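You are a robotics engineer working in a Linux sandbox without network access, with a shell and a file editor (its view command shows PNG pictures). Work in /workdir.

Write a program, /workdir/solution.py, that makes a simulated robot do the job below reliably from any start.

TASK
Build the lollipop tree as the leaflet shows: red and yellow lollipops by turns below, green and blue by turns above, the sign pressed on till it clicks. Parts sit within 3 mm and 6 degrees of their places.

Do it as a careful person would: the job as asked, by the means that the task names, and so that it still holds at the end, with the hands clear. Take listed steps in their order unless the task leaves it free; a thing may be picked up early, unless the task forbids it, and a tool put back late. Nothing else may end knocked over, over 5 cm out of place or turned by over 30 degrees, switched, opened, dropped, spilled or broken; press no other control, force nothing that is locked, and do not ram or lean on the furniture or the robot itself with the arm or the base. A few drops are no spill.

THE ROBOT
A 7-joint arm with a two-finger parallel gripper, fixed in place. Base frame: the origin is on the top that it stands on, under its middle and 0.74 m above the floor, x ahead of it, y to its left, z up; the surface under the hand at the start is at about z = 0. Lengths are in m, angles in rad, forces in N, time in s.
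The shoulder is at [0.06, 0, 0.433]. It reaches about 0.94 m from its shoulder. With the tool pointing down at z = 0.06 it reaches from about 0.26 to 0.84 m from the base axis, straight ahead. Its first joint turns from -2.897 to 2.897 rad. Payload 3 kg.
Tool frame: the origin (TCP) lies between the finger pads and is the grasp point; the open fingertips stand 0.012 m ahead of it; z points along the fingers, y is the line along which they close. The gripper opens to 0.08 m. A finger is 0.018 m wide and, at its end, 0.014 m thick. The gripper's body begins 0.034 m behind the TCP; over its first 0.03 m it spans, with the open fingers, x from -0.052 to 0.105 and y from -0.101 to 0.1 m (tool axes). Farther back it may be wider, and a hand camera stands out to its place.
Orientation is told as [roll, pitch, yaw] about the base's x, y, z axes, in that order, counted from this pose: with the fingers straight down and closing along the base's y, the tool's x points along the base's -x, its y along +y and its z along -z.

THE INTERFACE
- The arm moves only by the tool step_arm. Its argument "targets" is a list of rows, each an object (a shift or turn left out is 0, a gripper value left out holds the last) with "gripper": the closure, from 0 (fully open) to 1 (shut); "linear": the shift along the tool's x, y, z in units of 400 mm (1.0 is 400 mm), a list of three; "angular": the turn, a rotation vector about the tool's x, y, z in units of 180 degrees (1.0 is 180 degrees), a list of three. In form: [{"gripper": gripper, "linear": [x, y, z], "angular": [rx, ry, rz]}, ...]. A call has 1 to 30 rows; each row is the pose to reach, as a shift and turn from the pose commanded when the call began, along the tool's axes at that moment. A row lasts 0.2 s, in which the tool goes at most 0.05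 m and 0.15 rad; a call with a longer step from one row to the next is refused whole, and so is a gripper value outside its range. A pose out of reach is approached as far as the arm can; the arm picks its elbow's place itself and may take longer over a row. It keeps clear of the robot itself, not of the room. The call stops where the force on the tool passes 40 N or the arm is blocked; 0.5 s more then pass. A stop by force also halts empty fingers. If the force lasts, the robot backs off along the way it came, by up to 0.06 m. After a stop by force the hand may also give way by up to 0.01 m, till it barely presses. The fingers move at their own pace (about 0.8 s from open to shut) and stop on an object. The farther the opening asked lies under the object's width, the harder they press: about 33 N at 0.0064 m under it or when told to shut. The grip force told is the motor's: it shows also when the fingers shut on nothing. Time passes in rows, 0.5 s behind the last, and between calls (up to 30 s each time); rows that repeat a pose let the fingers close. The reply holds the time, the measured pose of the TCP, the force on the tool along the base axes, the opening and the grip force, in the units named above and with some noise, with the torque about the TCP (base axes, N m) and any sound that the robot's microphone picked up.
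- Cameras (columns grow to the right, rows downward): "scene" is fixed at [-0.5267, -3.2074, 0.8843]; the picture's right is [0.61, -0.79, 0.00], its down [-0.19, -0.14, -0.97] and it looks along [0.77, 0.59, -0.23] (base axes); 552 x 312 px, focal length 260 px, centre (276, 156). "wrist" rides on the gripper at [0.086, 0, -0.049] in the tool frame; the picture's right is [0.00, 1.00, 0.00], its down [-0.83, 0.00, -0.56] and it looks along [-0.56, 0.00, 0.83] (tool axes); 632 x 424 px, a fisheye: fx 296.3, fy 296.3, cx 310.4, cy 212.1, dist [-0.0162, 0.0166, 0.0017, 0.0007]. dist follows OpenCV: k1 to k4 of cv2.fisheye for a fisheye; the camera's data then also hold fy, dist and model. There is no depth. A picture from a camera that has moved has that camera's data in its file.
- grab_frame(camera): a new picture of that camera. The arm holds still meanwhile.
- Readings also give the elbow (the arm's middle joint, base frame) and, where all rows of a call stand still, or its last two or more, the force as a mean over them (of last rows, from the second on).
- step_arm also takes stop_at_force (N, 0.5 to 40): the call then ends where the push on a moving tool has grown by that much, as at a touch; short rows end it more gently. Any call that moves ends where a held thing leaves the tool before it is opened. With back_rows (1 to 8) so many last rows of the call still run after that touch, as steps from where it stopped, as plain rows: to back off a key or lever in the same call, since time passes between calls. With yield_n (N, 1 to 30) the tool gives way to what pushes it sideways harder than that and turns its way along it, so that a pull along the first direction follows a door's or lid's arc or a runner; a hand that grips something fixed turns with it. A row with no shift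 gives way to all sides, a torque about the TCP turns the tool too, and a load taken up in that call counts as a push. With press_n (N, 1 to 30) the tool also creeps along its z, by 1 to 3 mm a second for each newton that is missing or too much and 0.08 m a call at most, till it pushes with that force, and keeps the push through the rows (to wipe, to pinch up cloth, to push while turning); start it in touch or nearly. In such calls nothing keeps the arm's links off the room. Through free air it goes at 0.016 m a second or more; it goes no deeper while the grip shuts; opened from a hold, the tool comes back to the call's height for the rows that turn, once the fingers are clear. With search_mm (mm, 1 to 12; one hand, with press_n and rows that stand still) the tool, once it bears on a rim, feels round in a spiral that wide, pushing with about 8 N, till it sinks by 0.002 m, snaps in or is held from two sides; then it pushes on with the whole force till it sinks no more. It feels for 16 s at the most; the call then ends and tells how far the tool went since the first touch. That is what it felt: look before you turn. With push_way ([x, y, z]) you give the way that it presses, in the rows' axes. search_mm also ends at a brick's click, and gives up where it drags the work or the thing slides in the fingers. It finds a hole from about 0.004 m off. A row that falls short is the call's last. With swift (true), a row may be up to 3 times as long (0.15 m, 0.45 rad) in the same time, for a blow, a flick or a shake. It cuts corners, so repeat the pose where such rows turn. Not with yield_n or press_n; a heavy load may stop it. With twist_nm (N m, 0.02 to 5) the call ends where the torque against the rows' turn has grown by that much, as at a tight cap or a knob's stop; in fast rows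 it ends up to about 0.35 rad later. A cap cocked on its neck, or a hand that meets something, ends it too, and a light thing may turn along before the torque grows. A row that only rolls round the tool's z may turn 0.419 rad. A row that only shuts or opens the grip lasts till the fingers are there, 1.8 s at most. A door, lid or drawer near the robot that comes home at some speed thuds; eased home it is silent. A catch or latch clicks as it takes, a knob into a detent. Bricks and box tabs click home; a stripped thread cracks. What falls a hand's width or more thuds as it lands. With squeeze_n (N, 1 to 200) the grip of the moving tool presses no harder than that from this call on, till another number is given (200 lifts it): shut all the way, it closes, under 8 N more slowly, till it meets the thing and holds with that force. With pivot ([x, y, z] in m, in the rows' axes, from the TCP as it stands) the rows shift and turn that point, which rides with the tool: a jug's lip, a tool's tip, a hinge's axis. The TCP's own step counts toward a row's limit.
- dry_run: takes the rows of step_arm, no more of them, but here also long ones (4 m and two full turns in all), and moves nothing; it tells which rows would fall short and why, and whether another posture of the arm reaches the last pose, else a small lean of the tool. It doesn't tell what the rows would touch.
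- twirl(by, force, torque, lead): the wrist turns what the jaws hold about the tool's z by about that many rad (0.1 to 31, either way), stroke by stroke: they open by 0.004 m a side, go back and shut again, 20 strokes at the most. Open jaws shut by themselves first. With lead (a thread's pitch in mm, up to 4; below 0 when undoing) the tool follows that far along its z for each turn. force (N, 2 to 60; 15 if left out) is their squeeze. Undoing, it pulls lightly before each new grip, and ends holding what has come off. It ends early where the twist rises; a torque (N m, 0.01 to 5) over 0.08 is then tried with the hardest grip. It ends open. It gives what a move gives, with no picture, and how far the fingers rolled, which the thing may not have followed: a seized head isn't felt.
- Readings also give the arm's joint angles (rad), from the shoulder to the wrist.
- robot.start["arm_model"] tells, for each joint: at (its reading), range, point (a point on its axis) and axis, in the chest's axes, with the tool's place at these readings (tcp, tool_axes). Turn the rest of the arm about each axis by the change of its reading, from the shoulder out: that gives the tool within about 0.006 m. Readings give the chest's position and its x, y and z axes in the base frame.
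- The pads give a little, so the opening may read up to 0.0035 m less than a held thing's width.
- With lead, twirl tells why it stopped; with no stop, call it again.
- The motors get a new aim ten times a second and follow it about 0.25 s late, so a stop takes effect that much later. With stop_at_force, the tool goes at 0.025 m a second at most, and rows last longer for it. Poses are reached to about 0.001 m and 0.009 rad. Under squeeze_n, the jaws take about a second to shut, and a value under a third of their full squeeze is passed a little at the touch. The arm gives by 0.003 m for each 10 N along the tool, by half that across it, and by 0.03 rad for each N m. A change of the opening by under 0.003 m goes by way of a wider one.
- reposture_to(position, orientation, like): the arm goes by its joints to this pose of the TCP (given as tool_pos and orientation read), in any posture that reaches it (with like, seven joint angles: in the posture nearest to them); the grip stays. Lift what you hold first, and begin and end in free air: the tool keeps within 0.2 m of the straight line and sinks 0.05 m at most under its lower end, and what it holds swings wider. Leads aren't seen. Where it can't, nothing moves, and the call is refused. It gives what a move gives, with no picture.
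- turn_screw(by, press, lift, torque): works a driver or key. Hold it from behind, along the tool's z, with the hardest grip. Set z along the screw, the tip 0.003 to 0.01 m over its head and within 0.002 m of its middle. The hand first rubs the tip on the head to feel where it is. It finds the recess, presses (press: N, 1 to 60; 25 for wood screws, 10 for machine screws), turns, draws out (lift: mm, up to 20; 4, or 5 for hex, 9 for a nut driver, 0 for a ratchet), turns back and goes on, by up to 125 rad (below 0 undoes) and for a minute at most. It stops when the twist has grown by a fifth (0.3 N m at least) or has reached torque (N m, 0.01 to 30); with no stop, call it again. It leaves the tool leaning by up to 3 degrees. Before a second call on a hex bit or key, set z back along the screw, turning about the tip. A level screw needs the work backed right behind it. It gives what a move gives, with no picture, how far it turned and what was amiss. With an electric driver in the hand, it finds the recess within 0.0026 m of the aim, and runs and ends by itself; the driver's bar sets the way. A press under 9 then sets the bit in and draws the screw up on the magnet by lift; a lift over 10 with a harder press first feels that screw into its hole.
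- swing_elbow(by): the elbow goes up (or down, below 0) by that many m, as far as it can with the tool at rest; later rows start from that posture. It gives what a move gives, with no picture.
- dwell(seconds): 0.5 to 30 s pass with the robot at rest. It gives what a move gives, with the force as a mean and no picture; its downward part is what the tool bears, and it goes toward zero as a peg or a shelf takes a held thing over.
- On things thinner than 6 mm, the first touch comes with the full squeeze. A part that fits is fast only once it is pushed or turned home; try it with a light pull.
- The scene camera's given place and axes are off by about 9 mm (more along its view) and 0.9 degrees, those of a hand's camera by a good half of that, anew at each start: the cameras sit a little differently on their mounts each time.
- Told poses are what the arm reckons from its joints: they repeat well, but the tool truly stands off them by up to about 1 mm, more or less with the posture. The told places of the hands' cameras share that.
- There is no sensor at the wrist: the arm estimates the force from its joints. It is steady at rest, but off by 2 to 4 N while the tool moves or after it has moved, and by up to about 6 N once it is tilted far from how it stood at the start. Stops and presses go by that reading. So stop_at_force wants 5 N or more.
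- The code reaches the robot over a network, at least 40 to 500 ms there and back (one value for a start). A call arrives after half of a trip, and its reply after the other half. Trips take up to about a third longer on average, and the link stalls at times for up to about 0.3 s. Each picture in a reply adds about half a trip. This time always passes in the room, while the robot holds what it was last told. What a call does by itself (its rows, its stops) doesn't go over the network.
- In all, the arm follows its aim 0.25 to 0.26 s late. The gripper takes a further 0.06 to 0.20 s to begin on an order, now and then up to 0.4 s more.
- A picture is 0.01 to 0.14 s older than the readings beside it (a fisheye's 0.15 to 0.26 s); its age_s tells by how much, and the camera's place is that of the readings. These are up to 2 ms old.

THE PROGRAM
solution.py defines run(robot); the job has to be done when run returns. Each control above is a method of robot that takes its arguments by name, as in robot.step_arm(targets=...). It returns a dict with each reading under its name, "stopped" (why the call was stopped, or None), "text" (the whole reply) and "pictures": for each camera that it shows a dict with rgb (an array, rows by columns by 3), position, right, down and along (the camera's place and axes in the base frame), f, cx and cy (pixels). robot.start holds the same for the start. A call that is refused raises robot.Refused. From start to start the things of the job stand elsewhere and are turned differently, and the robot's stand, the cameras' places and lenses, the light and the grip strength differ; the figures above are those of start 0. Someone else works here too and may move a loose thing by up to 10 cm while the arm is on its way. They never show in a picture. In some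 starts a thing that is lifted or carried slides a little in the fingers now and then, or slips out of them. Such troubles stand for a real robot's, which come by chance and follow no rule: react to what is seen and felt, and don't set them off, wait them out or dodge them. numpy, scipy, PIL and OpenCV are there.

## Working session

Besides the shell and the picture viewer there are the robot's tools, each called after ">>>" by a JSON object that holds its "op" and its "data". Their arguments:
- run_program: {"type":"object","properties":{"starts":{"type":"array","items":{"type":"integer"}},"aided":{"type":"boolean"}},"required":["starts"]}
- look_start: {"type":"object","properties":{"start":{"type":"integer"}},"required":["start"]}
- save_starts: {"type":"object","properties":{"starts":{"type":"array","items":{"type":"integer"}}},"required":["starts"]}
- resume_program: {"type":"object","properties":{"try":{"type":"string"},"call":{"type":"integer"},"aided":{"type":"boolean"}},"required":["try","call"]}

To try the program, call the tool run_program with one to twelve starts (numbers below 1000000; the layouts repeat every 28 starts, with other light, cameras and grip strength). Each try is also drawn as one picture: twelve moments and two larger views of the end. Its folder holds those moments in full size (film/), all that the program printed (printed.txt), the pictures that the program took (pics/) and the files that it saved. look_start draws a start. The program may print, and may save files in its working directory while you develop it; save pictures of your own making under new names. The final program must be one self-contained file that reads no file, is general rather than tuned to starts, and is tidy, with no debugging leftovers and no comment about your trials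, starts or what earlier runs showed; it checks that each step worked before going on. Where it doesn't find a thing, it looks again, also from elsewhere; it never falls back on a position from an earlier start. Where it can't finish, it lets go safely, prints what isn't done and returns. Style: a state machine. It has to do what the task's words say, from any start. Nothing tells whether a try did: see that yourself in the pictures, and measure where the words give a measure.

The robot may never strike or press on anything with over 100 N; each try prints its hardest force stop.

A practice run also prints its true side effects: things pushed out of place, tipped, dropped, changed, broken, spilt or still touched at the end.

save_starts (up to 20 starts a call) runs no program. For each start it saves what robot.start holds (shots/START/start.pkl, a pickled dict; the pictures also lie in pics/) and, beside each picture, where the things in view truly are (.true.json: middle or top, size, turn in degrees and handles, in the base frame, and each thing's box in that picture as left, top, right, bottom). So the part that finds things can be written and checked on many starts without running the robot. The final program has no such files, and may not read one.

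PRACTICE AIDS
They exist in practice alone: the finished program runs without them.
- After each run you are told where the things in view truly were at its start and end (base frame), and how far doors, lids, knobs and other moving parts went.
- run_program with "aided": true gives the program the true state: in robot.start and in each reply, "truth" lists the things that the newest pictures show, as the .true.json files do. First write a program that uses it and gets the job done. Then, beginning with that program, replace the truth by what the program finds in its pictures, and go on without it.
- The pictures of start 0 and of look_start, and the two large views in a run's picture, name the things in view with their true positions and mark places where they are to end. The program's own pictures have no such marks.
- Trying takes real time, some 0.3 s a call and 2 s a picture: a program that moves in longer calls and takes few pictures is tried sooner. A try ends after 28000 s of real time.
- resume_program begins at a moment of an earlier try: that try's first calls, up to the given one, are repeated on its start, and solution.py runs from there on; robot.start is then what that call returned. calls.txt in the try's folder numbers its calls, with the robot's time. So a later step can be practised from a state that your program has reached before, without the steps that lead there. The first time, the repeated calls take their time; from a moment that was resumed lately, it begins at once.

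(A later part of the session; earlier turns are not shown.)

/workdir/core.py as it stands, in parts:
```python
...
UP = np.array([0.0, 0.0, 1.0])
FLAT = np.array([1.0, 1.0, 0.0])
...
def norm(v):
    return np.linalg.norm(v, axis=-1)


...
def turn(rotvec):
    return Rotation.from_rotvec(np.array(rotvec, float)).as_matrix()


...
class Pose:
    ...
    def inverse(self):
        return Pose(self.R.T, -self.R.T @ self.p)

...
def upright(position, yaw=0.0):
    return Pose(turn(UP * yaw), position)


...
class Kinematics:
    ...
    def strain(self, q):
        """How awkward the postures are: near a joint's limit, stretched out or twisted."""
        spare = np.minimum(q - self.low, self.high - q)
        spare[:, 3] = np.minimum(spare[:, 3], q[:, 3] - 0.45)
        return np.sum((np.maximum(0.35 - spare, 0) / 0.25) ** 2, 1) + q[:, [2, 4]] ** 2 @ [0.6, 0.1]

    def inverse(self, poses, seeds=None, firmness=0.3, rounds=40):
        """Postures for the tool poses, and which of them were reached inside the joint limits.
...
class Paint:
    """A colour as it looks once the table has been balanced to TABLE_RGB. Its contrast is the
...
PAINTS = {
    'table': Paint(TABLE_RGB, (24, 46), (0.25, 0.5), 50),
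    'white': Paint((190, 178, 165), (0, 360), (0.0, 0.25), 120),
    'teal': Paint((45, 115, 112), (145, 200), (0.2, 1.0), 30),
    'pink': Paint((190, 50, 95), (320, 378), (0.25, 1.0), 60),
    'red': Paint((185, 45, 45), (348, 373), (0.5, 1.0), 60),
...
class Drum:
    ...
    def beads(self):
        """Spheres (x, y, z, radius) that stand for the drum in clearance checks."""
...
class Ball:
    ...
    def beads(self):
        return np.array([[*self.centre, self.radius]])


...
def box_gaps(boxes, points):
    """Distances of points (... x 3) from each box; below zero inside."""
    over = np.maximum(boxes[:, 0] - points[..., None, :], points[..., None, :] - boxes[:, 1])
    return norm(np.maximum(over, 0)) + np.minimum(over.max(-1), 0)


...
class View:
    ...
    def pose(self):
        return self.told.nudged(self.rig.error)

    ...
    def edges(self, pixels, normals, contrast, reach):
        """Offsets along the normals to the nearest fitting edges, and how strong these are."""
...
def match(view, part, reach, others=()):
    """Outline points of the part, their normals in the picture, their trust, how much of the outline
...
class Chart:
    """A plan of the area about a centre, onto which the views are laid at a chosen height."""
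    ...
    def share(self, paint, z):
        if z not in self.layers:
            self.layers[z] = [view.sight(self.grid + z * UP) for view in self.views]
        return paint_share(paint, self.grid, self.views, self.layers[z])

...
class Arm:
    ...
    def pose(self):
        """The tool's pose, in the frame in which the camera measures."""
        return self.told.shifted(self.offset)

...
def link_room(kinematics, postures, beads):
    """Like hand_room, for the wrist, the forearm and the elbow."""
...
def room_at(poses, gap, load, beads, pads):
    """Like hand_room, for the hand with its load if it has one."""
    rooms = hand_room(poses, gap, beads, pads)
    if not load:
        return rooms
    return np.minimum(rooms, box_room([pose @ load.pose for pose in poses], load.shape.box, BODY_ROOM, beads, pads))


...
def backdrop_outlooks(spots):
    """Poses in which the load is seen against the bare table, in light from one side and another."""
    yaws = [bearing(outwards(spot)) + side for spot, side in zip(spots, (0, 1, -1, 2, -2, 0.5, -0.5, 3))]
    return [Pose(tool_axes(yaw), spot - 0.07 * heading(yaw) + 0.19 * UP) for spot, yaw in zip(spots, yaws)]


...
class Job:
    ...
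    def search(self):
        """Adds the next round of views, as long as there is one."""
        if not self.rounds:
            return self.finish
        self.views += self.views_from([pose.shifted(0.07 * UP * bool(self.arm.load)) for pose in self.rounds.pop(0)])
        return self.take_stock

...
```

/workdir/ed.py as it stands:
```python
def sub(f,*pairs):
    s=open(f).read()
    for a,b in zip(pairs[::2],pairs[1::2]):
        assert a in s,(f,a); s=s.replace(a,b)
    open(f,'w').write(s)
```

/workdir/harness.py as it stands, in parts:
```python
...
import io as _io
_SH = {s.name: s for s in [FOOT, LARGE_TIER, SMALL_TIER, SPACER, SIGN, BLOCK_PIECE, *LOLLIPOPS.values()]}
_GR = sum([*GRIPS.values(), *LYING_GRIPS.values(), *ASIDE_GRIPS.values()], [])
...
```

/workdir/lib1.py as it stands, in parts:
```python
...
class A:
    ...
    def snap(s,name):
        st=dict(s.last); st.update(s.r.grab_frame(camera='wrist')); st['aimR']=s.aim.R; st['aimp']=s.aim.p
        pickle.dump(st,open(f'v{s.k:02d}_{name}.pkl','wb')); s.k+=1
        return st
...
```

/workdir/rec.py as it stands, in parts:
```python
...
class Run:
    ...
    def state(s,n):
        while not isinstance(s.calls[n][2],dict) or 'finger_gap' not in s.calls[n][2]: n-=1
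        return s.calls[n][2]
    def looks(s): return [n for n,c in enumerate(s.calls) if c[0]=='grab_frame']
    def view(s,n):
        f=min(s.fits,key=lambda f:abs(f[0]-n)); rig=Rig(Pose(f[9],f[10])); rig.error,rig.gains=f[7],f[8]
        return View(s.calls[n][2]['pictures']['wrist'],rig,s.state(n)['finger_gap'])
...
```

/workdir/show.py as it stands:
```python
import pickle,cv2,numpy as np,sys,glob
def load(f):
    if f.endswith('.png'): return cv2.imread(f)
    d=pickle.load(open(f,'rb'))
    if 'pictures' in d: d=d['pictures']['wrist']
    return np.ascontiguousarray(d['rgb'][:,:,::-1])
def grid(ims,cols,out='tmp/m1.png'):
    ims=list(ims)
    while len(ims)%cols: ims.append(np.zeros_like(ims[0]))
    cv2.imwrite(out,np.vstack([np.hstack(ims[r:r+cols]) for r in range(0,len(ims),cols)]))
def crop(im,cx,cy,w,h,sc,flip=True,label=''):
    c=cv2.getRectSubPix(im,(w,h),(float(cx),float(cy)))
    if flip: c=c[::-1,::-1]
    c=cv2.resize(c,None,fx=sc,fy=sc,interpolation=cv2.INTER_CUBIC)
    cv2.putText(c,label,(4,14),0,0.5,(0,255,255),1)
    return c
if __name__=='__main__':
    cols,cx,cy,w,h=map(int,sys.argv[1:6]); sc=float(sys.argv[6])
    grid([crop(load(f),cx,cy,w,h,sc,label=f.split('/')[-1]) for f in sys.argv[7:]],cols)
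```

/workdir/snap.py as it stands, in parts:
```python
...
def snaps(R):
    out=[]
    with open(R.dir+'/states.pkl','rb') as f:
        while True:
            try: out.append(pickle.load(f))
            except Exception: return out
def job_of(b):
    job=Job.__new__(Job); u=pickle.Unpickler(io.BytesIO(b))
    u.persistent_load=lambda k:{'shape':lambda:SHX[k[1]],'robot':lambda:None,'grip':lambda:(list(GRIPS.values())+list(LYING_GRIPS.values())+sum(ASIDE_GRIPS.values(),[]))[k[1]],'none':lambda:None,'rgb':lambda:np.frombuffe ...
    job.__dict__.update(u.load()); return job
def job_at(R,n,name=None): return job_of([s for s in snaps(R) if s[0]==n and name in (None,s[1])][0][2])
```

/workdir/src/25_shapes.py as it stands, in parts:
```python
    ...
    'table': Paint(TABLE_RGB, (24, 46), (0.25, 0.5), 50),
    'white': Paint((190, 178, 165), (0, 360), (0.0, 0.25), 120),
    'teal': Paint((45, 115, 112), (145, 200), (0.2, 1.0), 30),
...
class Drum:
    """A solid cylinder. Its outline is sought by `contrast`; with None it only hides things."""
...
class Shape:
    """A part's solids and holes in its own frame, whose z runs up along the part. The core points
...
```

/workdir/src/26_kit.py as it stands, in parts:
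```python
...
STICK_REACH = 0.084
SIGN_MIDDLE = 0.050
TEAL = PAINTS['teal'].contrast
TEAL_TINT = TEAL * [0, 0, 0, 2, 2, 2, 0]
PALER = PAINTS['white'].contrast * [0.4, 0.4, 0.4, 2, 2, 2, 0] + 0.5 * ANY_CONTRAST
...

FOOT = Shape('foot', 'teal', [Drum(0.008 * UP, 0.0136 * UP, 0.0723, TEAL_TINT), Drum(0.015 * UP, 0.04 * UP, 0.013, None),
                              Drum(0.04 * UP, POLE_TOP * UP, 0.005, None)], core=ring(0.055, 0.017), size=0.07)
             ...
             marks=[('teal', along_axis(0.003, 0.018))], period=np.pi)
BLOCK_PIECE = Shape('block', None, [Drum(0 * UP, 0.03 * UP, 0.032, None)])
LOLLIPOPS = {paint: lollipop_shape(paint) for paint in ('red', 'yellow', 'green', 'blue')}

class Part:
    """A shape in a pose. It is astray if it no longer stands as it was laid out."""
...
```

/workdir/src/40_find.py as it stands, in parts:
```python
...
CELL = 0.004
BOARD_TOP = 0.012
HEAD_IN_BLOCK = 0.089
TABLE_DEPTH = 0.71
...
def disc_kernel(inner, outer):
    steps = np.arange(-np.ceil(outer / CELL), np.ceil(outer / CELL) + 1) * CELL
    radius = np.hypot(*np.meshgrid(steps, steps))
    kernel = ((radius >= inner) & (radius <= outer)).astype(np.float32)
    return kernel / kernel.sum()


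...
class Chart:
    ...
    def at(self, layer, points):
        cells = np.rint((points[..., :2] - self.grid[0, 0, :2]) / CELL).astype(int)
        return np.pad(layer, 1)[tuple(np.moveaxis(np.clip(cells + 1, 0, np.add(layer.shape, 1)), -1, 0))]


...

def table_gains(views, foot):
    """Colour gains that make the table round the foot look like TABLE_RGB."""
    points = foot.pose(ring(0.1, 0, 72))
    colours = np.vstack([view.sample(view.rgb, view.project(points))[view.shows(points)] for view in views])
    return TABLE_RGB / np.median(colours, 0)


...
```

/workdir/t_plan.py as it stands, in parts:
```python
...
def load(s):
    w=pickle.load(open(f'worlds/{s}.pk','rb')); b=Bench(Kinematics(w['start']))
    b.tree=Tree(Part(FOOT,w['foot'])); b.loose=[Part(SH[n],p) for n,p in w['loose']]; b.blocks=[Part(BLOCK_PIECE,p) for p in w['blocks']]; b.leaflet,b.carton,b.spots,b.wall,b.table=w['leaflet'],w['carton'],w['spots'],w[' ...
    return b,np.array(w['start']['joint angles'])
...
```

View /workdir/tmp/m1.png

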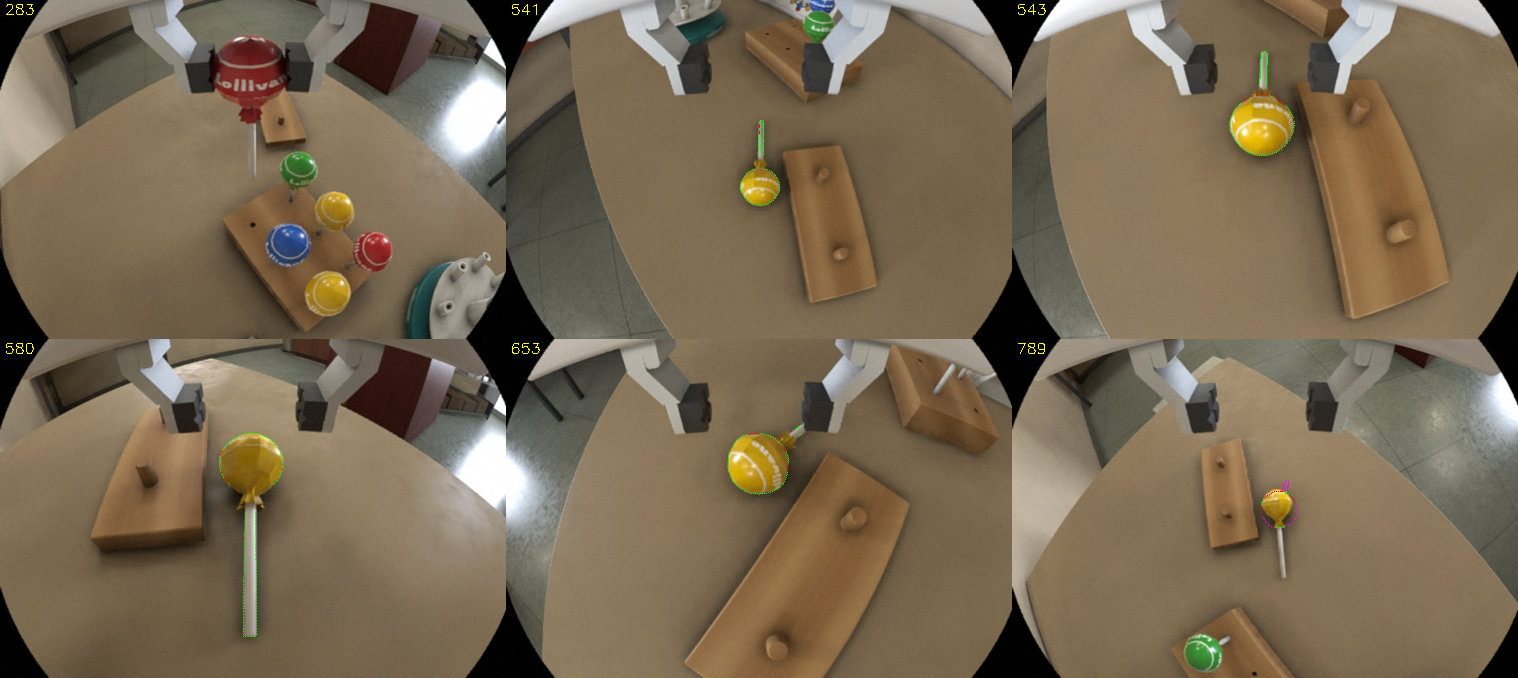

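```bash
cd /workdir && for d in runs/01[89]* runs/02*; do python3 - "$d" <<'PY'
import sys,re
d=sys.argv[1]
try: L=open(d+'/log.txt').read().split('\n')
except: sys.exit()
ev=[];last=None;ng=0;t0=0;t=0
for l in L:
    m=re.match(r'\[(\d+)\] t=(\d+) (\w+) ?(.*)',l)
    if m:
        t=int(m[2])
        if m[3]=='grasp': ng+=1; last=None; t0=t; nm=m[4][:6]
    m=re.search(r'held (.*) x(\d+) score ([\d.]+) shift \[(.*?)\]',l)
    if m and int(m[2])>10 and float(m[3])>0.6:
        z=float(m[4].split(',')[2])
        if last is None or abs(z-last)>1.2: ev.append(f'g{ng}:{nm}+{t-t0}s z{z:.1f}'); last=z
    if 'left the tool' in l and l.startswith('   call'): ev.append(f'g{ng}:{nm}+{t-t0}s OUT')
print(d[5:],'grasps',ng,ev)
PY
done; sed -n 226,232p runs/025_start55/log.txt
```

```text
018_start0 grasps 5 []
018_start1 grasps 4 []
018_start15 grasps 3 ['g3:small +7s OUT']
018_start6 grasps 16 []
019_start3 grasps 2 []
019_start6 grasps 2 []
020_start3 grasps 9 ['g3:small +12s z6.0', 'g3:small +49s z-0.1', 'g5:yellow+12s z1.3', 'g6:red lo+13s z1.2', 'g6:red lo+117s z5.2', 'g6:red lo+148s z11.2', 'g6:red lo+148s OUT', 'g7:red lo+5s OUT', 'g9:red lo+5s z-0.3']
020_start6 grasps 16 ['g3:small +11s z-0.3', 'g5:yellow+12s z0.7', 'g5:yellow+57s z9.2', 'g5:yellow+116s z1.3', 'g6:red lo+148s z0.5', 'g6:red lo+257s z7.5', 'g7:yellow+13s z1.5', 'g7:yellow+248s z2.8', 'g9:red lo+11s z0.7', 'g9:red lo+108s z5.5', 'g9:red lo+108s z1.1', 'g9:red lo+226s z6.2', 'g9:red lo+226s z1.4', 'g10:yellow+29s z0.8', 'g11:red lo+11s z0.5', 'g12:yellow+29s z0.4', 'g12:yellow+50s z1.7', 'g12:yellow+50s z0.4', 'g12:yellow+121s z9.6', 'g12:yellow+139s z0.4', 'g13:green +7s z0.4', 'g16:green +5s z1.4', 'g16:green +11s z3.0', 'g16:green +20s z-0.0', 'g16:green +117s z-1.5', 'g16:green +126s z0.5', 'g16:green +237s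 z-1.8']
021_start19 grasps 16 []
021_start3 grasps 11 ['g9:yellow+47s z3.0', 'g11:red lo+43s z4.5']
021_start4 grasps 3 []
021_start6 grasps 16 []
024_start30 grasps 10 ['g5:sign+6s z11.0', 'g5:sign+43s z8.6', 'g5:sign+43s z16.8', 'g5:sign+43s z8.5', 'g5:sign+43s z16.6', 'g5:sign+72s z5.5', 'g5:sign+72s z15.5', 'g5:sign+72s z5.3', 'g5:sign+72s z15.6', 'g5:sign+97s z5.0', 'g5:sign+97s z6.9', 'g5:sign+97s z15.7', 'g5:sign+97s z4.8', 'g5:sign+97s z14.5', 'g5:sign+97s z5.9', 'g5:sign+97s z15.1', 'g5:sign+97s z7.2', 'g5:sign+97s z15.7', 'g5:sign+168s z5.0', 'g5:sign+168s z15.3', 'g5:sign+168s z5.0', 'g5:sign+168s z14.7', 'g5:sign+202s z7.7', 'g5:sign+202s z15.7', 'g5:sign+202s z8.6', 'g5:sign+202s z15.9', 'g5:sign+214s z6.5', 'g5:sign+214s z15.1', 'g5:sign+214s z6.2', 'g5:sign+214s z15.5', 'g5:sign+274s z6.7', 'g5:sign+274s z14.7', 'g5:sign+459s z16.1']
024_start32 grasps 7 ['g4:sign+5s OUT', 'g6:red lo+5s z5.3']
024_start33 grasps 18 ['g8:yellow+18s z5.1', 'g9:yellow+5s z4.9', 'g10:red lo+13s z6.2', 'g12:yellow+0s OUT', 'g13:yellow+21s z5.6']
024_start35 grasps 5 ['g4:sign+5s z15.7', 'g4:sign+5s z10.3', 'g4:sign+5s z15.5', 'g4:sign+5s z10.4', 'g4:sign+17s z6.5', 'g4:sign+17s z15.7', 'g4:sign+17s z8.7', 'g4:sign+17s z16.0', 'g4:sign+17s z7.6', 'g4:sign+17s z15.5', 'g4:sign+31s z4.1', 'g4:sign+31s z14.7', 'g4:sign+31s z5.3', 'g4:sign+31s z4.1', 'g4:sign+31s z7.6', 'g4:sign+31s z15.6', 'g4:sign+80s z6.2', 'g4:sign+80s z15.0', 'g4:sign+80s z5.2', 'g4:sign+80s z4.0', 'g4:sign+80s z14.8', 'g4:sign+80s z8.6', 'g4:sign+80s z15.9', 'g4:sign+80s z7.5', 'g4:sign+80s z15.6', 'g4:sign+131s z6.5', 'g4:sign+131s z14.9', 'g4:sign+131s z6.4', 'g4:sign+131s z14.8', 'g4:sign+147s z9.8', 'g4:sign+147s z16.0', 'g4:sign+147s z6.3', 'g4:sign+214s z8.8', 'g4:sign+214s z15.4', 'g4:sign+214s z4.1',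 'g4:sign+214s z7.4', 'g4:sign+214s z15.4', 'g4:sign+259s z7.6', 'g4:sign+259s z15.1', 'g4:sign+259s OUT']
025_start31 grasps 1 []
025_start38 grasps 16 ['g10:yellow+5s z4.2']
025_start42 grasps 1 []
025_start55 grasps 12 ['g5:red lo+6s z7.7', 'g5:red lo+43s z9.3', 'g10:yellow+25s z3.2', 'g10:yellow+40s OUT']
[282] t=585 gauge red lollipop
   has_moved True
   fit@283 held red head x22 score 0.91 shift [0.8, 0.5, 7.7] turn [-0.0, -0.0, -0.0]
   along_streak 0.57
   gauged [-0.4, -0.7, 3.1]
   SETBACK The red lollipop is not clearly seen in the fingers. | 
[283] t=585 recover red lollipop
```

```bash
cd /workdir && python3 - <<'PY'
from rec import *
for r in ['018s15','020s3','024s32','024s33','024s35','025s55']:
    R=Run(r)
    for n,c in enumerate(R.calls):
        if isinstance(c[2],dict) and 'left the tool' in (c[2].get('stopped') or ''):
            a=R.state(n-1); b=c[2]
            print(r,n,c[0],'from',np.round(a['tool_pos'],2),a['clock'],'to',np.round(b['tool_pos'],2),b['clock'],'goal',np.round(c[1].get('position',[0]),2),len(c[1].get('targets',[])),b['stopped'][:50],b.get('heard'))
PY
sed -n 216,226p runs/025_start55/log.txt; python3 - <<'PY'
from snap import *
import inspect
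print(open('/workdir/snap.py').read())
PY
```

```text
018s15 91 step_arm from [0.33 0.34 0.15] 136.2 to [0.33 0.34 0.37] 138.8 goal [0] 7 stopped in row 7: the held thing left the tool; th thud
020s3 298 reposture_to from [ 0.47 -0.07  0.33] 511.1 to [ 0.47 -0.08  0.24] 512.8 goal [ 0.47 -0.07  0.21] 0 the held thing left the tool; the commanded pose i thud
020s3 343 reposture_to from [0.41 0.12 0.17] 598.2 to [ 0.46 -0.08  0.2 ] 601.2 goal [ 0.46 -0.08  0.2 ] 0 the held thing left the tool; the commanded pose i None
024s32 197 reposture_to from [0.33 0.22 0.19] 349.1 to [ 0.55 -0.14  0.29] 352.1 goal [ 0.55 -0.15  0.3 ] 0 the held thing left the tool; the commanded pose i thud, thud
024s33 407 step_arm from [ 0.33 -0.11  0.09] 642.1 to [ 0.33 -0.11  0.13] 644.3 goal [0] 4 stopped in row 4: the held thing left the tool; th None
024s35 304 reposture_to from [0.66 0.19 0.19] 496.5 to [ 0.62 -0.    0.19] 500.1 goal [ 0.61 -0.02  0.19] 0 the held thing left the tool; the commanded pose i thud
025s55 499 reposture_to from [ 0.68 -0.1   0.27] 996.6 to [0.63 0.05 0.27] 999.3 goal [0.62 0.06 0.27] 0 the held thing left the tool; the commanded pose i thud, thud
   route red lollipop [767.7, 167.6, 89.0] (large tier 4.0) ( 5.59 (0.0 0.0)) 0.32 [ 0.23  0.81 -0.    1.42 -0.    0.91  0.93] 33.2s
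[268] t=533 approach red lollipop
   travel [0.29, 0.33, 0.33, 0.21]
   fit@275 red head x1 score 0.76 shift [-0.0, 0.6, -0.0] turn [-0.0, -0.0, -0.0]
   fit@275 red head x1 score 0.76 shift [-0.0, 0.6, -0.0] turn [-0.0, -0.0, -0.0]
   fit@277 red head x1 score 0.73 shift [1.0, -0.4, 0.0] turn [0.0, 0.0, -0.0]
   fit@277 red head x1 score 0.73 shift [1.0, -0.4, 0.0] turn [0.0, 0.0, -0.0]
   fit@279 red head x1 score 0.73 shift [0.1, -0.3, -0.2] turn [-0.0, -0.0, -0.0]
   fit@279 red head x1 score 0.73 shift [0.1, -0.3, -0.2] turn [-0.0, -0.0, -0.0]
[279] t=579 grasp red lollipop
[282] t=585 gauge red lollipop
from rec import *
import io,core
SHX=dict(SH,block=BLOCK_PIECE)
def snaps(R):
    out=[]
    with open(R.dir+'/states.pkl','rb') as f:
        while True:
            try: out.append(pickle.load(f))
            except Exception: return out
def job_of(b):
    job=Job.__new__(Job); u=pickle.Unpickler(io.BytesIO(b))
    u.persistent_load=lambda k:{'shape':lambda:SHX[k[1]],'robot':lambda:None,'grip':lambda:(list(GRIPS.values())+list(LYING_GRIPS.values())+sum(ASIDE_GRIPS.values(),[]))[k[1]],'none':lambda:None,'rgb':lambda:np.frombuffer(k[1],np.uint8).reshape(k[2]).astype(np.float32),'class':lambda:getattr(core,k[1]),'job':lambda:job}[k[0]]()
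    job.__dict__.update(u.load()); return job
def job_at(R,n,name=None): return job_of([s for s in snaps(R) if s[0]==n and name in (None,s[1])][0][2])
```

```bash
cd /workdir && sed -i "s/(list(GRIPS.values())+list(LYING_GRIPS.values())+sum(ASIDE_GRIPS.values(),\[\]))\[k\[1\]\]/sum([*GRIPS.values(),*LYING_GRIPS.values(),*ASIDE_GRIPS.values()],[])[k[1]]/" snap.py && grep -n "  loose" runs/025_start55/log.txt | sed 's/loose.*foot/foot/' | cut -c1-200; python3 - <<'PY'
from snap import *
R=Run('025s55')
j=job_at(R,282,'gauge'); b=j.bench
print(b.spots, b.table.p, b.table.yaw)
P=backdrop_outlooks(b.spots)
if P:
  q,ok=b.kinematics.inverse(P); print(ok, room_at(P,.03,j.arm.load,b.beads(),.015), link_room(b.kinematics,q,b.beads()), b.kinematics.strain(q))
PY
```

```text
14:   foot [504.6, 67.7, 0.0] err [-2.2, -1.5, -3.1, -2.8, -5.1, 2.4] stack [0] filled 0 leaflet 330 spots 8 31.7s
72:   foot [504.5, 67.5, 0.0] err [-2.2, -1.5, -3.1, -2.8, -5.1, 2.4] stack [0, 30] filled 0 leaflet 330 spots 8 45.4s
99:   foot [504.4, 67.5, 0.0] err [-2.2, -1.5, -3.1, -2.8, -5.1, 2.4] stack [0, 30] filled 0 leaflet 330 spots 8 27.4s
127:   foot [504.6, 67.4, 0.0] err [-2.2, -1.5, -3.1, -2.8, -5.1, 2.4] stack [0, 30] filled 0 leaflet 330 spots 8 39.0s
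258:   foot [505.1, 67.5, 0.0] err [-2.2, -1.5, -3.1, -2.8, -5.1, 2.4] stack [0, 30, 160, 120, -150] filled 0 leaflet 330 spots 8 19.8s
485:   foot [504.4, 67.8, 0.0] err [-2.2, -1.5, -3.1, -2.8, -5.1, 2.4] stack [0, 29, 160, 119, -150] filled 5 leaflet 330 spots 8 34.9s
505:   foot [504.4, 67.8, 0.0] err [-2.2, -1.5, -3.1, -2.8, -5.1, 2.4] stack [0, 29, 160, 119, -137] filled 5 leaflet 330 spots 8 31.1s
526:   foot [504.3, 67.8, 0.0] err [-2.2, -1.5, -3.1, -2.8, -5.1, 2.4] stack [0, 29, 160, 119, -136] filled 5 leaflet 330 spots 8 32.8s
546:   foot [504.4, 67.9, 0.0] err [-2.2, -1.5, -3.1, -2.8, -5.1, 2.4] stack [0, 29, 160, 119, -134] filled 5 leaflet 330 spots 8 32.1s
566:   foot [504.4, 67.8, 0.0] err [-2.2, -1.5, -3.1, -2.8, -5.1, 2.4] stack [0, 29, 160, 119, -134] filled 5 leaflet 330 spots 8 27.6s
657:   foot [504.7, 68.3, 0.0] err [-2.2, -1.5, -3.1, -2.8, -5.1, 2.4] stack [0, 45, 160, 136, -150] filled 7 leaflet 330 spots 8 35.8s
680:   foot [504.7, 68.4, 0.0] err [-2.2, -1.5, -3.1, -2.8, -5.1, 2.4] stack [0, 45, 160, 136, -150] filled 7 leaflet 330 spots 8 39.2s
687:   foot [504.7, 68.4, 0.0] err [-2.2, -1.5, -3.1, -2.8, -5.1, 2.4] stack [0, 45, 160, 136, -150] filled 7 leaflet 330 spots 8 38.6s
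[[ 0.33 -0.04  0.  ]
 [ 0.3  -0.04  0.  ]
 [ 0.36 -0.04  0.  ]
 [ 0.27 -0.04  0.  ]
 [ 0.33 -0.01  0.  ]
 [ 0.3  -0.01  0.  ]
 [ 0.62 -0.04  0.  ]
 [ 0.84  0.31  0.  ]] [ 0.51 -0.17  0.  ] 1.5707963267948963
[False False False False  True False  True False] [-0.7   0.05  1.    1.    0.55 -0.67 -1.21  1.  ] [2.94 2.93 2.07 2.9  3.43 2.92 2.7  3.18] [4.37 4.34 1.4  4.08 2.29 4.18 0.   0.89]
```

View /workdir/runs/025_start55/film.png

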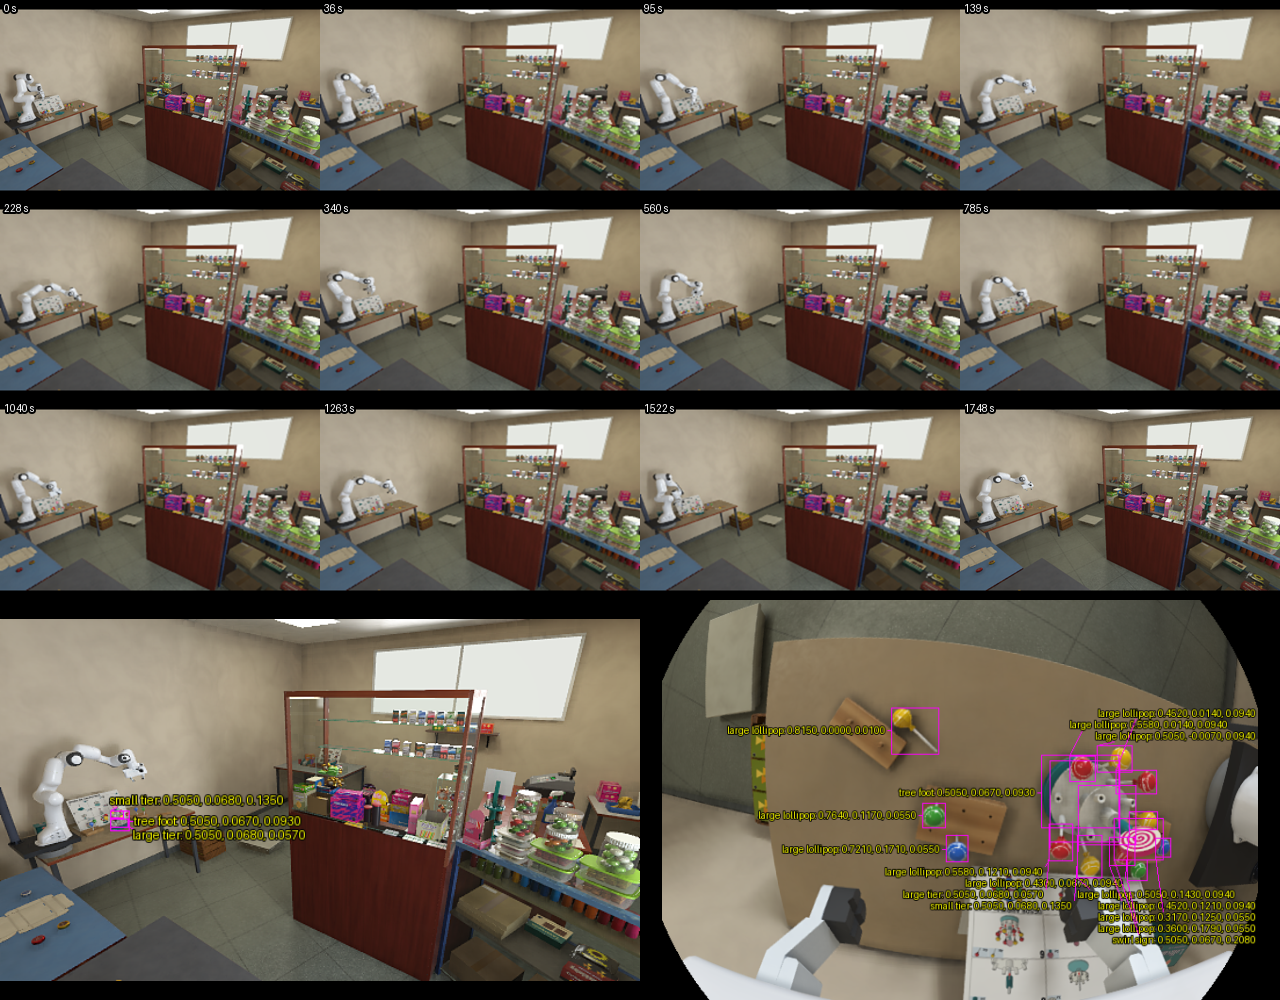

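```bash
cd /workdir && cat dev.py | head -60; ls data data/s0 shots | head -60; python3 - <<'PY'
import glob,json
seen={}
for f in glob.glob('shots/*/**/*.true.json',recursive=True)+glob.glob('start0/pics/*.true.json'):
    d=json.load(open(f))
    for t in (d if isinstance(d,list) else d.get('things',d)):
        n=t['name'] if isinstance(t,dict) else t
        if n not in seen: seen[n]=1; print(t)
PY
```

```text
import pickle,glob,json,numpy as np,cv2
import show
def truth_of(s):
    T={}
    for f in sorted(glob.glob(f'data/s{s}/*.pkl')):
        for t in pickle.load(open(f,'rb')).get('truth',[]): T[(t['name'],tuple(t['centre']))]=t
    return list(T.values())
STARTS=[0,1,3,6,10,11,15,18,21,27]
from core import *
def tool_of(d): return Pose(Rotation.from_euler('xyz',d['orientation']).as_matrix()@TOOL_DOWN,d['tool_pos'])
def load_views(pattern,rig=None):
    ds=[pickle.load(open(f,'rb')) for f in sorted(glob.glob(pattern))]
    if rig is None:
        seats=[tool_of(d).inverse()@told_pose(d['pictures']['wrist']) for d in ds]
        rig=Rig(Pose(Rotation.from_matrix([s.R for s in seats]).mean().as_matrix(),np.mean([s.p for s in seats],0)))
    vs=[View(d['pictures']['wrist'],rig,d['finger_gap']) for d in ds]
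    for v,d in zip(vs,ds): v.d=d
    return vs
def draw(v,parts,others=(),sc=2,size=None):
    im=cv2.resize(v.rgb[:,:,::-1].astype(np.uint8),None,fx=sc,fy=sc,interpolation=cv2.INTER_CUBIC); allp=[]
    for p in parts:
        pts,n,_,_,off,s=match(v,p,2,[o for o in others if o is not p])
        for q,x,st in zip(v.project(pts),off,s):
            cv2.circle(im,tuple(np.round(q*sc+(sc-1)/2).astype(int)),1 if sc>2 else 0,(0,255,0) if abs(x)<1 and st>5 else (0,0,255) if st>5 else (255,0,255),-1); allp.append(q)
    if size:
        c=(np.max(allp,0)+np.min(allp,0))/2*sc if allp else v.centre*sc
        return show.crop(im,c[0],c[1],size,size,1)
    return np.ascontiguousarray(im[::-1,::-1])
data:
s0
s1
s10
s11
s15
s18
s21
s27
s3
s6

data/s0:
cal.pk
calls.txt
film
film.png
log.txt
pics
printed.txt
solution.py
start.pkl
v00_hi.pkl
v01_lo.pkl
v02_lo.pkl
v03_hi.pkl
v04_hi.pkl
v05_lo.pkl
v06_lo.pkl
v07_hi.pkl

shots:
0
1
10
11
12
13
14
15
17
18
19
2
20
21
22
23
24
25
26
27
3
4
5
6
7
8
9
{'name': 'tree foot', 'centre': [0.548, -0.159, 0.093], 'size': [0.144, 0.144, 0.185], 'yaw': 117.0, 'tilt': 0, 'foot_top_z': [0.0, 0.185], 'box': [78, 70, 210, 197]}
{'name': 'large lollipop', 'centre': [0.672, -0.448, 0.055], 'size': [0.032, 0.031, 0.1], 'yaw': 151.0, 'tilt': 0, 'foot_top_z': [0.005, 0.105], 'box': [24, 211, 52, 241]}
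{'name': 'large tier', 'centre': [0.75, -0.266, 0.017], 'size': [0.138, 0.138, 0.034], 'yaw': 129.0, 'tilt': 0, 'foot_top_z': [0.0, 0.034], 'box': [103, 206, 171, 275]}
{'name': 'small tier', 'centre': [0.44, 0.028, 0.017], 'size': [0.096, 0.096, 0.034], 'yaw': 149.0, 'tilt': 0, 'foot_top_z': [0.0, 0.034], 'box': [241, -1, 324, 74]}
{'name': 'spacer tube', 'centre': [0.398, 0.154, 0.034], 'size': [0.022, 0.022, 0.044], 'yaw': 129.0, 'tilt': 0, 'foot_top_z': [0.012, 0.056], 'box': [380, -10, 415, 17]}
{'name': 'swirl sign', 'centre': [0.353, 0.208, 0.051], 'size': [0.056, 0.019, 0.078], 'yaw': -171.0, 'tilt': 0, 'foot_top_z': [0.012, 0.09], 'box': [417, -61, 482, 4]}
{'name': 'peg board', 'centre': [0.376, 0.181, 0.013], 'size': [0.14, 0.06, 0.026], 'yaw': 129.0, 'tilt': 0, 'foot_top_z': [0.0, 0.026], 'box': [346, -66, 486, 57]}
{'name': 'lollipop block', 'centre': [0.229, -0.06, 0.015], 'size': [0.144, 0.096, 0.03], 'yaw': 108.0, 'tilt': 0, 'foot_top_z': [0.0, 0.03], 'box': [128, -127, 282, -43]}
{'name': 'leaflet', 'centre': [0.645, 0.323, 0.133], 'size': [0.42, 0.193, 0.265], 'yaw': 9.0, 'tilt': 0, 'foot_top_z': [0.0, 0.265], 'box': [306, 16, 593, 418]}
```

```bash
cd /workdir && cat t_stock.py && cat > t_wood.py <<'EOF'
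from snap import *
def stock_views(R,k=0):
    S=snaps(R); ts=[s for s in S if s[1]=='take_stock']; n=ts[k][0]
    sv=[s[0] for s in S if s[1] in('survey','seek_foot') and s[0]<=n][-1]
    j=job_of(ts[k][2]); V=[R.view(i) for i in R.looks() if sv<i<=n]
    for v in V: v.rig=j.arm.rig
    return j,V
if __name__=='__main__':
    ims=[]
    for r in sys.argv[1:]:
        R=Run(r); j,V=stock_views(R)
        v=V[-2]; bal=cv2.GaussianBlur(v.rgb,(0,0),.8)*v.rig.gains.astype(np.float32); hsv=cv2.cvtColor(bal,cv2.COLOR_RGB2HSV)
        PAINTS['wood']=Paint((170,115,65),(18,37),(0.5,0.85),50)
        ch=Chart(V,j.bench.table([0.3,0,0]),0.6,j.bench.table)
        ims+=[np.clip(bal[:,:,::-1],0,255).astype(np.uint8)[::-1,::-1][:400,116:516].copy(),cv2.resize((np.dstack([ch.share('wood',.012),ch.share('wood',.03),ch.share('table',0)*.4])*255).astype(np.uint8),(400,400))]
    show.grid(ims,4)
EOF
python3 t_wood.py 025s55 025s31 025s38 025s42 024s30 024s33
```

```text
from rec import *
import types,time,core
def stock(vs,start):
    arm=Arm(types.SimpleNamespace(start=start)); b=Bench(arm.kinematics); rig=vs[0].rig; rig.error=np.zeros(6); rig.gains=None
    t=time.time()
    guess=standing_places(FOOT,Chart(vs,np.array([0.4,0,0]),0.8))[0]
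    ok=b.calibrate(vs,guess); t1=time.time()-t
    st=b.standing; log=[]
    def standing(shape,chart):
        r=st(shape,chart); log.append(shape.name[:3]+':'+' '.join(f'{s:.2f}' for s,_ in r)); return r
    b.standing=standing
    fl=b.fallen
    def fallen(shape,chart):
        r=fl(shape,chart); log.append('FALLEN:'+' '.join(f'{s:.2f}' for s,_ in r)); return r
    b.fallen=fallen
    ok2=b.take_stock(vs,None,False)
    print(ok,ok2,f'{likeness(b.tree.stack[0],vs,within=2.0):.2f}',len(b.loose),len(b.leaflet),len(b.carton),len(b.spots),f'{t1:.0f}s {time.time()-t:.0f}s',*log)
    return b
if __name__=='__main__':
  for a in sys.argv[1:]:
    if a.startswith('r'):
        R=Run(a[1:]); s=int(R.dir.split('start')[1])%28; looks=R.looks()[1:9]; vs=[R.view(n) for n in looks]
        for v in vs: v.rig=vs[0].rig
        st=R.calls[0][2]
    else:
        s=int(a); vs=load_views(f'data/s{s}/v*.pkl'); st=pickle.load(open(f'data/s{s}/start.pkl','rb'))
    print(s,end=' '); b=stock(vs,st)
    pickle.dump(dict(start=dict(st),foot=b.tree.stack[0].pose,loose=[(p.shape.name,p.pose) for p in b.loose],blocks=[p.pose for p in b.blocks],leaflet=b.leaflet,carton=b.carton,spots=b.spots,wall=b.wall,table=b.table),open(f'worlds/{s}.pk','wb'))
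```

View /workdir/tmp/m1.png

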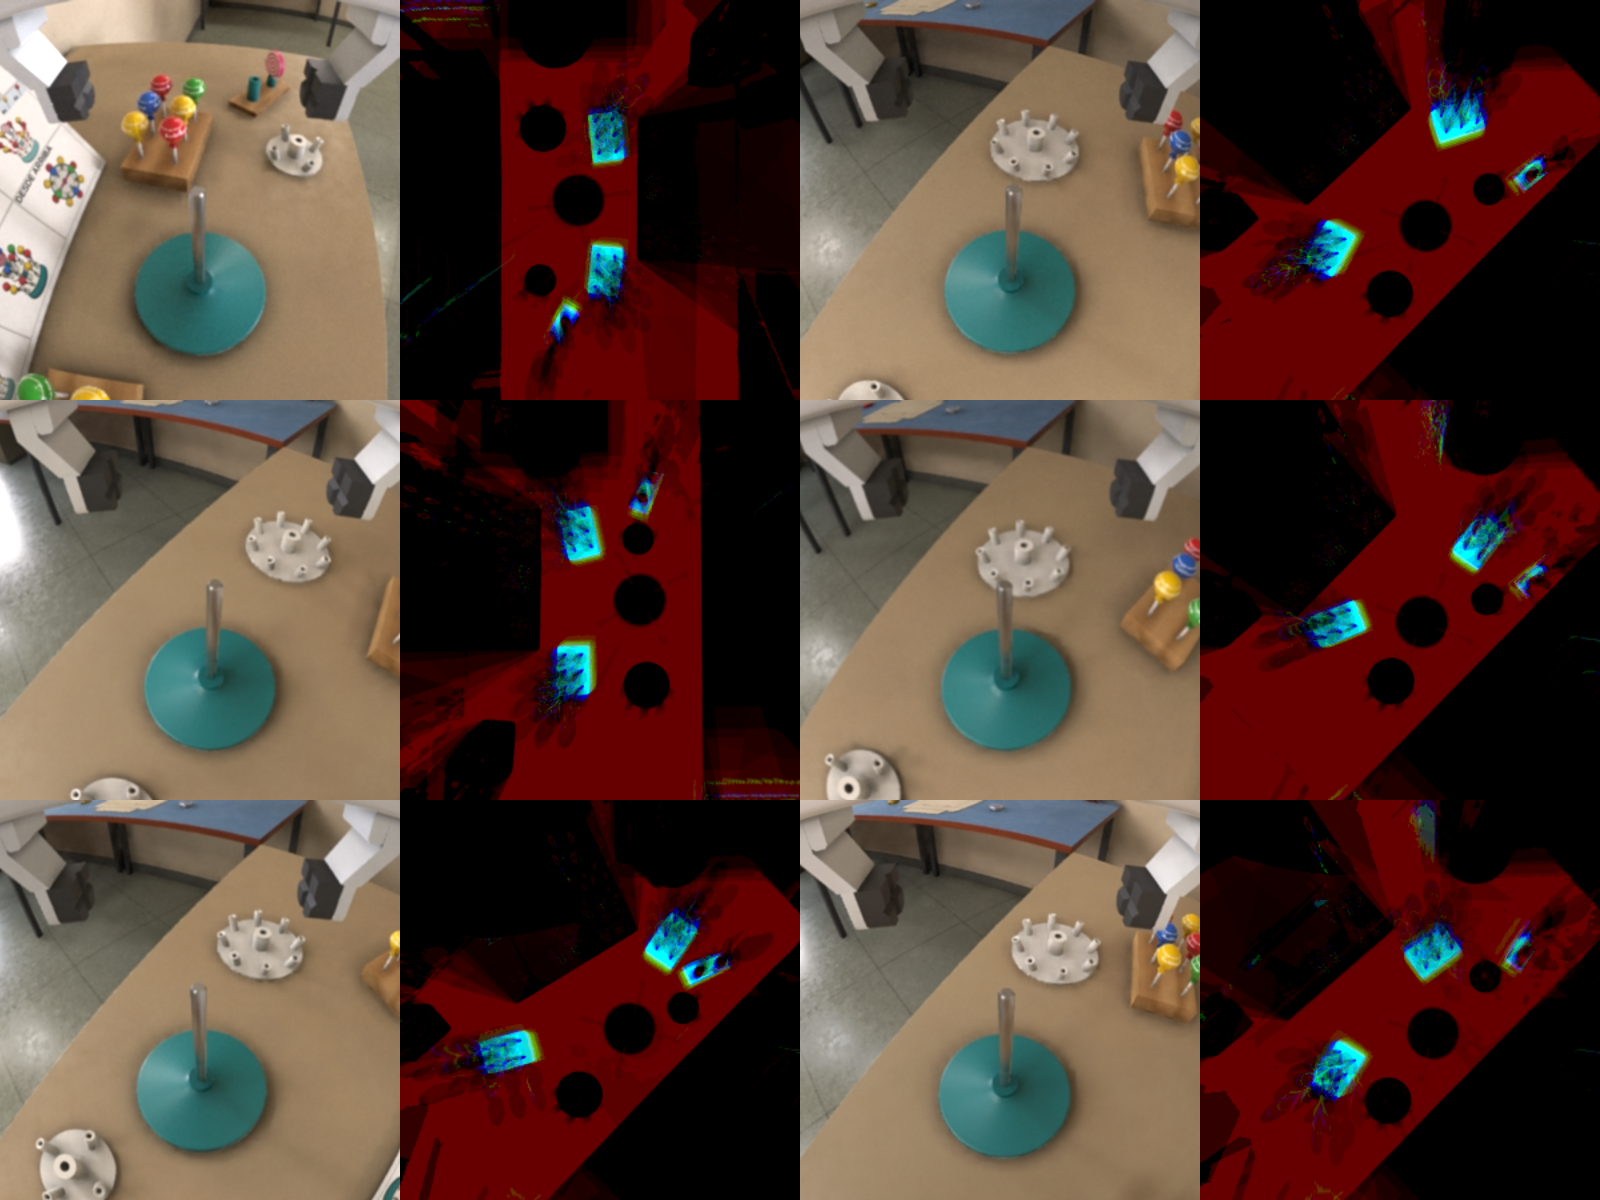

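```bash
cd /workdir && python3 - <<'PY'
from ed import sub
sub('src/25_shapes.py',"""    'white': Paint(""","""    'wood': Paint((170, 115, 65), (18, 37), (0.5, 0.85), 50),
    'white': Paint(""")
sub('src/26_kit.py',"""BLOCK_PIECE = Shape('block', None, [Drum(0 * UP, 0.03 * UP, 0.032, None)])
""","""BLOCK = slab_shape('block', 0.072, 0.048, 0.03)
BOARD = slab_shape('peg board', 0.07, 0.03, BOARD_TOP, pegs=(-0.035, 0.035))
""","""FOOT = Shape(""","""def rim_points(half_length, half_width, count):
    \"\"\"Points round a rectangle, corners included, so many to a side.\"\"\"
    corners = np.array([[1, 1, 0], [-1, 1, 0], [-1, -1, 0], [1, -1, 0]]) * [half_length, half_width, 0]
    return np.linspace(corners, np.roll(corners, -1, 0), count, endpoint=False).reshape(-1, 3)


def slab_shape(name, half_length, half_width, height, pegs=()):
    \"\"\"A wooden holder, made up of rods that fill it and of thin ones along its upper edges.\"\"\"
    radius = height / 2
    ends = [np.array([[-1], [1]]) * [half_length - radius / 2, 0, 0] + [0, y, radius]
            for y in np.linspace(radius - half_width, half_width - radius, int(2 * half_width / radius) - 2)]
    corners = rim_points(half_length - 0.003, half_width - 0.003, 1) + (height - 0.003) * UP
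    solids = ([Drum(a, b, radius, None) for a, b in ends]
              + [Drum(a, b, 0.003, None) for a, b in zip(corners, np.roll(corners, 1, 0))]
              + [Drum([x, 0, height], np.array([x, 0, 0.026]), 0.005, None) for x in pegs])
    shape = Shape(name, 'wood', solids, core=corners)
    shape.extent = half_length, half_width, height
    return shape


FOOT = Shape(""","SIGN_MIDDLE = 0.050\n","SIGN_MIDDLE = 0.050\nBOARD_TOP = 0.012\n")
sub('src/40_find.py',"BOARD_TOP = 0.012\n","","def table_gains(","""def holders(chart):
    \"\"\"The two lollipop blocks and the peg board: wooden slabs with bare table round them.\"\"\"
    found = []
    for shape in (BLOCK, BLOCK, BOARD):
        length, width, height = shape.extent
        wood = np.minimum(chart.share('wood', 0.0), chart.share('wood', height))
        for other in found:
            wood *= box_gaps(other.shape.box, other.pose.inverse()(chart.grid + 0.01 * UP))[..., 0] > 0.005
        solid = wood - np.maximum(chart.share('table', 0.0), chart.share('table', height))
        places = chart.grid[(cv2.filter2D(wood, -1, disc_kernel(0, width)) > 0.12) & chart.on_table]
        inner, middle, outer = (rim_points(length + pad, width + pad, 12) for pad in (-0.003, -width / 2, 0.003))
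        yaws = np.arange(0, np.pi, np.pi / 72)
        scores = np.array([sum(sign * chart.at(solid, places[:, None] + points @ turn(UP * yaw).T).mean(1)
                               for sign, points in ((1, inner), (1, middle), (-1, outer))) for yaw in yaws])
        if scores.max(initial=0) > 0.5:
            yaw, place = np.unravel_index(scores.argmax(), scores.shape)
            found.append(Part(shape, upright(places[place], yaws[yaw])))
            found[-1].score = scores.max()
    return found


def table_gains(""")
PY
cat > t_wood.py <<'EOF'
from snap import *
import time
def stock_views(R,k=0):
    S=snaps(R); ts=[s for s in S if s[1]=='take_stock']; n=ts[k][0]
    sv=[s[0] for s in S if s[1] in('survey','seek_foot') and s[0]<=n][-1]
    j=job_of(ts[k][2]); V=[R.view(i) for i in R.looks() if sv<i<=n]
    for v in V: v.rig=j.arm.rig
    return j,V
if __name__=='__main__':
    for r in sys.argv[1:]:
      R=Run(r); S=snaps(R); first=job_of([s for s in S if s[1]=='choose'][0][2]).bench.loose
      for k in {0,len([s for s in S if s[1]=='take_stock'])-1}:
        j,V=stock_views(R,k)
        ch=Chart(V,j.bench.table([0.3,0,0]),0.75,j.bench.table); t=time.time(); H=holders(ch); out=[]
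        for h in H:
            holes=h.pose([[x,y,0] for x in(-.048,0,.048) for y in(-.024,.024)] if h.shape is BLOCK else [[-.035,0,0],[.035,0,0]])
            d=[min(norm((p.pose.p-x)*FLAT) for p in first) for x in holes]
            out.append(f'{h.shape.name} {h.score:.2f} {np.round(np.array(d)*1000).astype(int).tolist()}')
        print(r,k,len(V),f'{time.time()-t:.1f}s',*out)
EOF
sed -i 's/SHX=dict(SH,block=BLOCK_PIECE)/SHX=dict(SH,block=BLOCK); SHX["peg board"]=BOARD/' snap.py; sed -i 's/SIGN, BLOCK_PIECE, /SIGN, BLOCK, BOARD, /' harness.py
./build.sh; python3 t_wood.py 025s55 025s31 025s38 025s42 024s30 024s33 024s32 024s35
```

```text
025s55 0 9 2.5s block 1.12 [2, 5, 4, 6, 11, 10] block 0.89 [5, 2, 3, 4, 5, 5] peg board 0.53 [5, 5]
025s55 12 15 3.6s block 1.69 [2, 3, 3, 1, 3, 3] block 1.24 [6, 4, 4, 3, 3, 4] peg board 1.28 [2, 1]
025s31 0 9 2.6s block 1.63 [6, 3, 3, 5, 6, 4] block 1.46 [3, 2, 1, 2, 2, 3]
025s31 6 15 3.2s block 1.47 [6, 3, 3, 5, 6, 4] block 1.28 [3, 2, 1, 2, 2, 3] peg board 0.58 [3, 2]
025s38 0 9 2.3s block 1.53 [1, 1, 1, 1, 0, 4] block 1.43 [3, 6, 2, 2, 2, 5]
025s38 1 9 2.6s block 2.48 [1, 1, 1, 1, 0, 4] block 1.91 [3, 6, 2, 2, 2, 5] peg board 0.53 [21, 18]
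025s42 0 9 2.1s block 1.18 [1, 2, 2, 1, 2, 1] block 0.96 [12, 8, 6, 6, 7, 5]
025s42 5 15 2.9s block 1.19 [5, 4, 2, 5, 4, 5] block 0.91 [12, 8, 6, 6, 7, 5]
024s30 0 9 2.7s block 1.25 [3, 0, 0, 1, 2, 1] block 1.09 [9, 5, 5, 4, 4, 4] peg board 1.21 [2, 3]
024s30 12 12 3.1s block 1.66 [9, 6, 5, 5, 8, 5] block 1.26 [4, 3, 4, 6, 7, 8] peg board 1.62 [5, 5]
024s33 0 9 2.7s block 1.22 [1, 2, 2, 1, 4, 3] block 1.19 [4, 4, 4, 5, 9, 8]
024s33 3 9 2.7s block 2.39 [1, 2, 2, 1, 4, 3] block 2.12 [2, 4, 2, 4, 2, 3] peg board 0.61 [13, 18]
024s32 0 9 2.3s block 1.21 [3, 2, 4, 3, 5, 5] block 1.06 [8, 5, 6, 6, 9, 6]
024s32 10 15 2.7s block 1.20 [5, 3, 3, 3, 2, 3] block 1.07 [8, 5, 6, 6, 9, 6]
024s35 0 9 2.5s block 1.33 [7, 6, 6, 5, 5, 8] block 1.23 [3, 4, 3, 3, 3, 6] peg board 0.75 [1, 3]
024s35 5 15 3.5s block 1.32 [7, 6, 6, 5, 5, 8] block 1.32 [3, 4, 3, 3, 3, 6] peg board 0.99 [3, 4]
```

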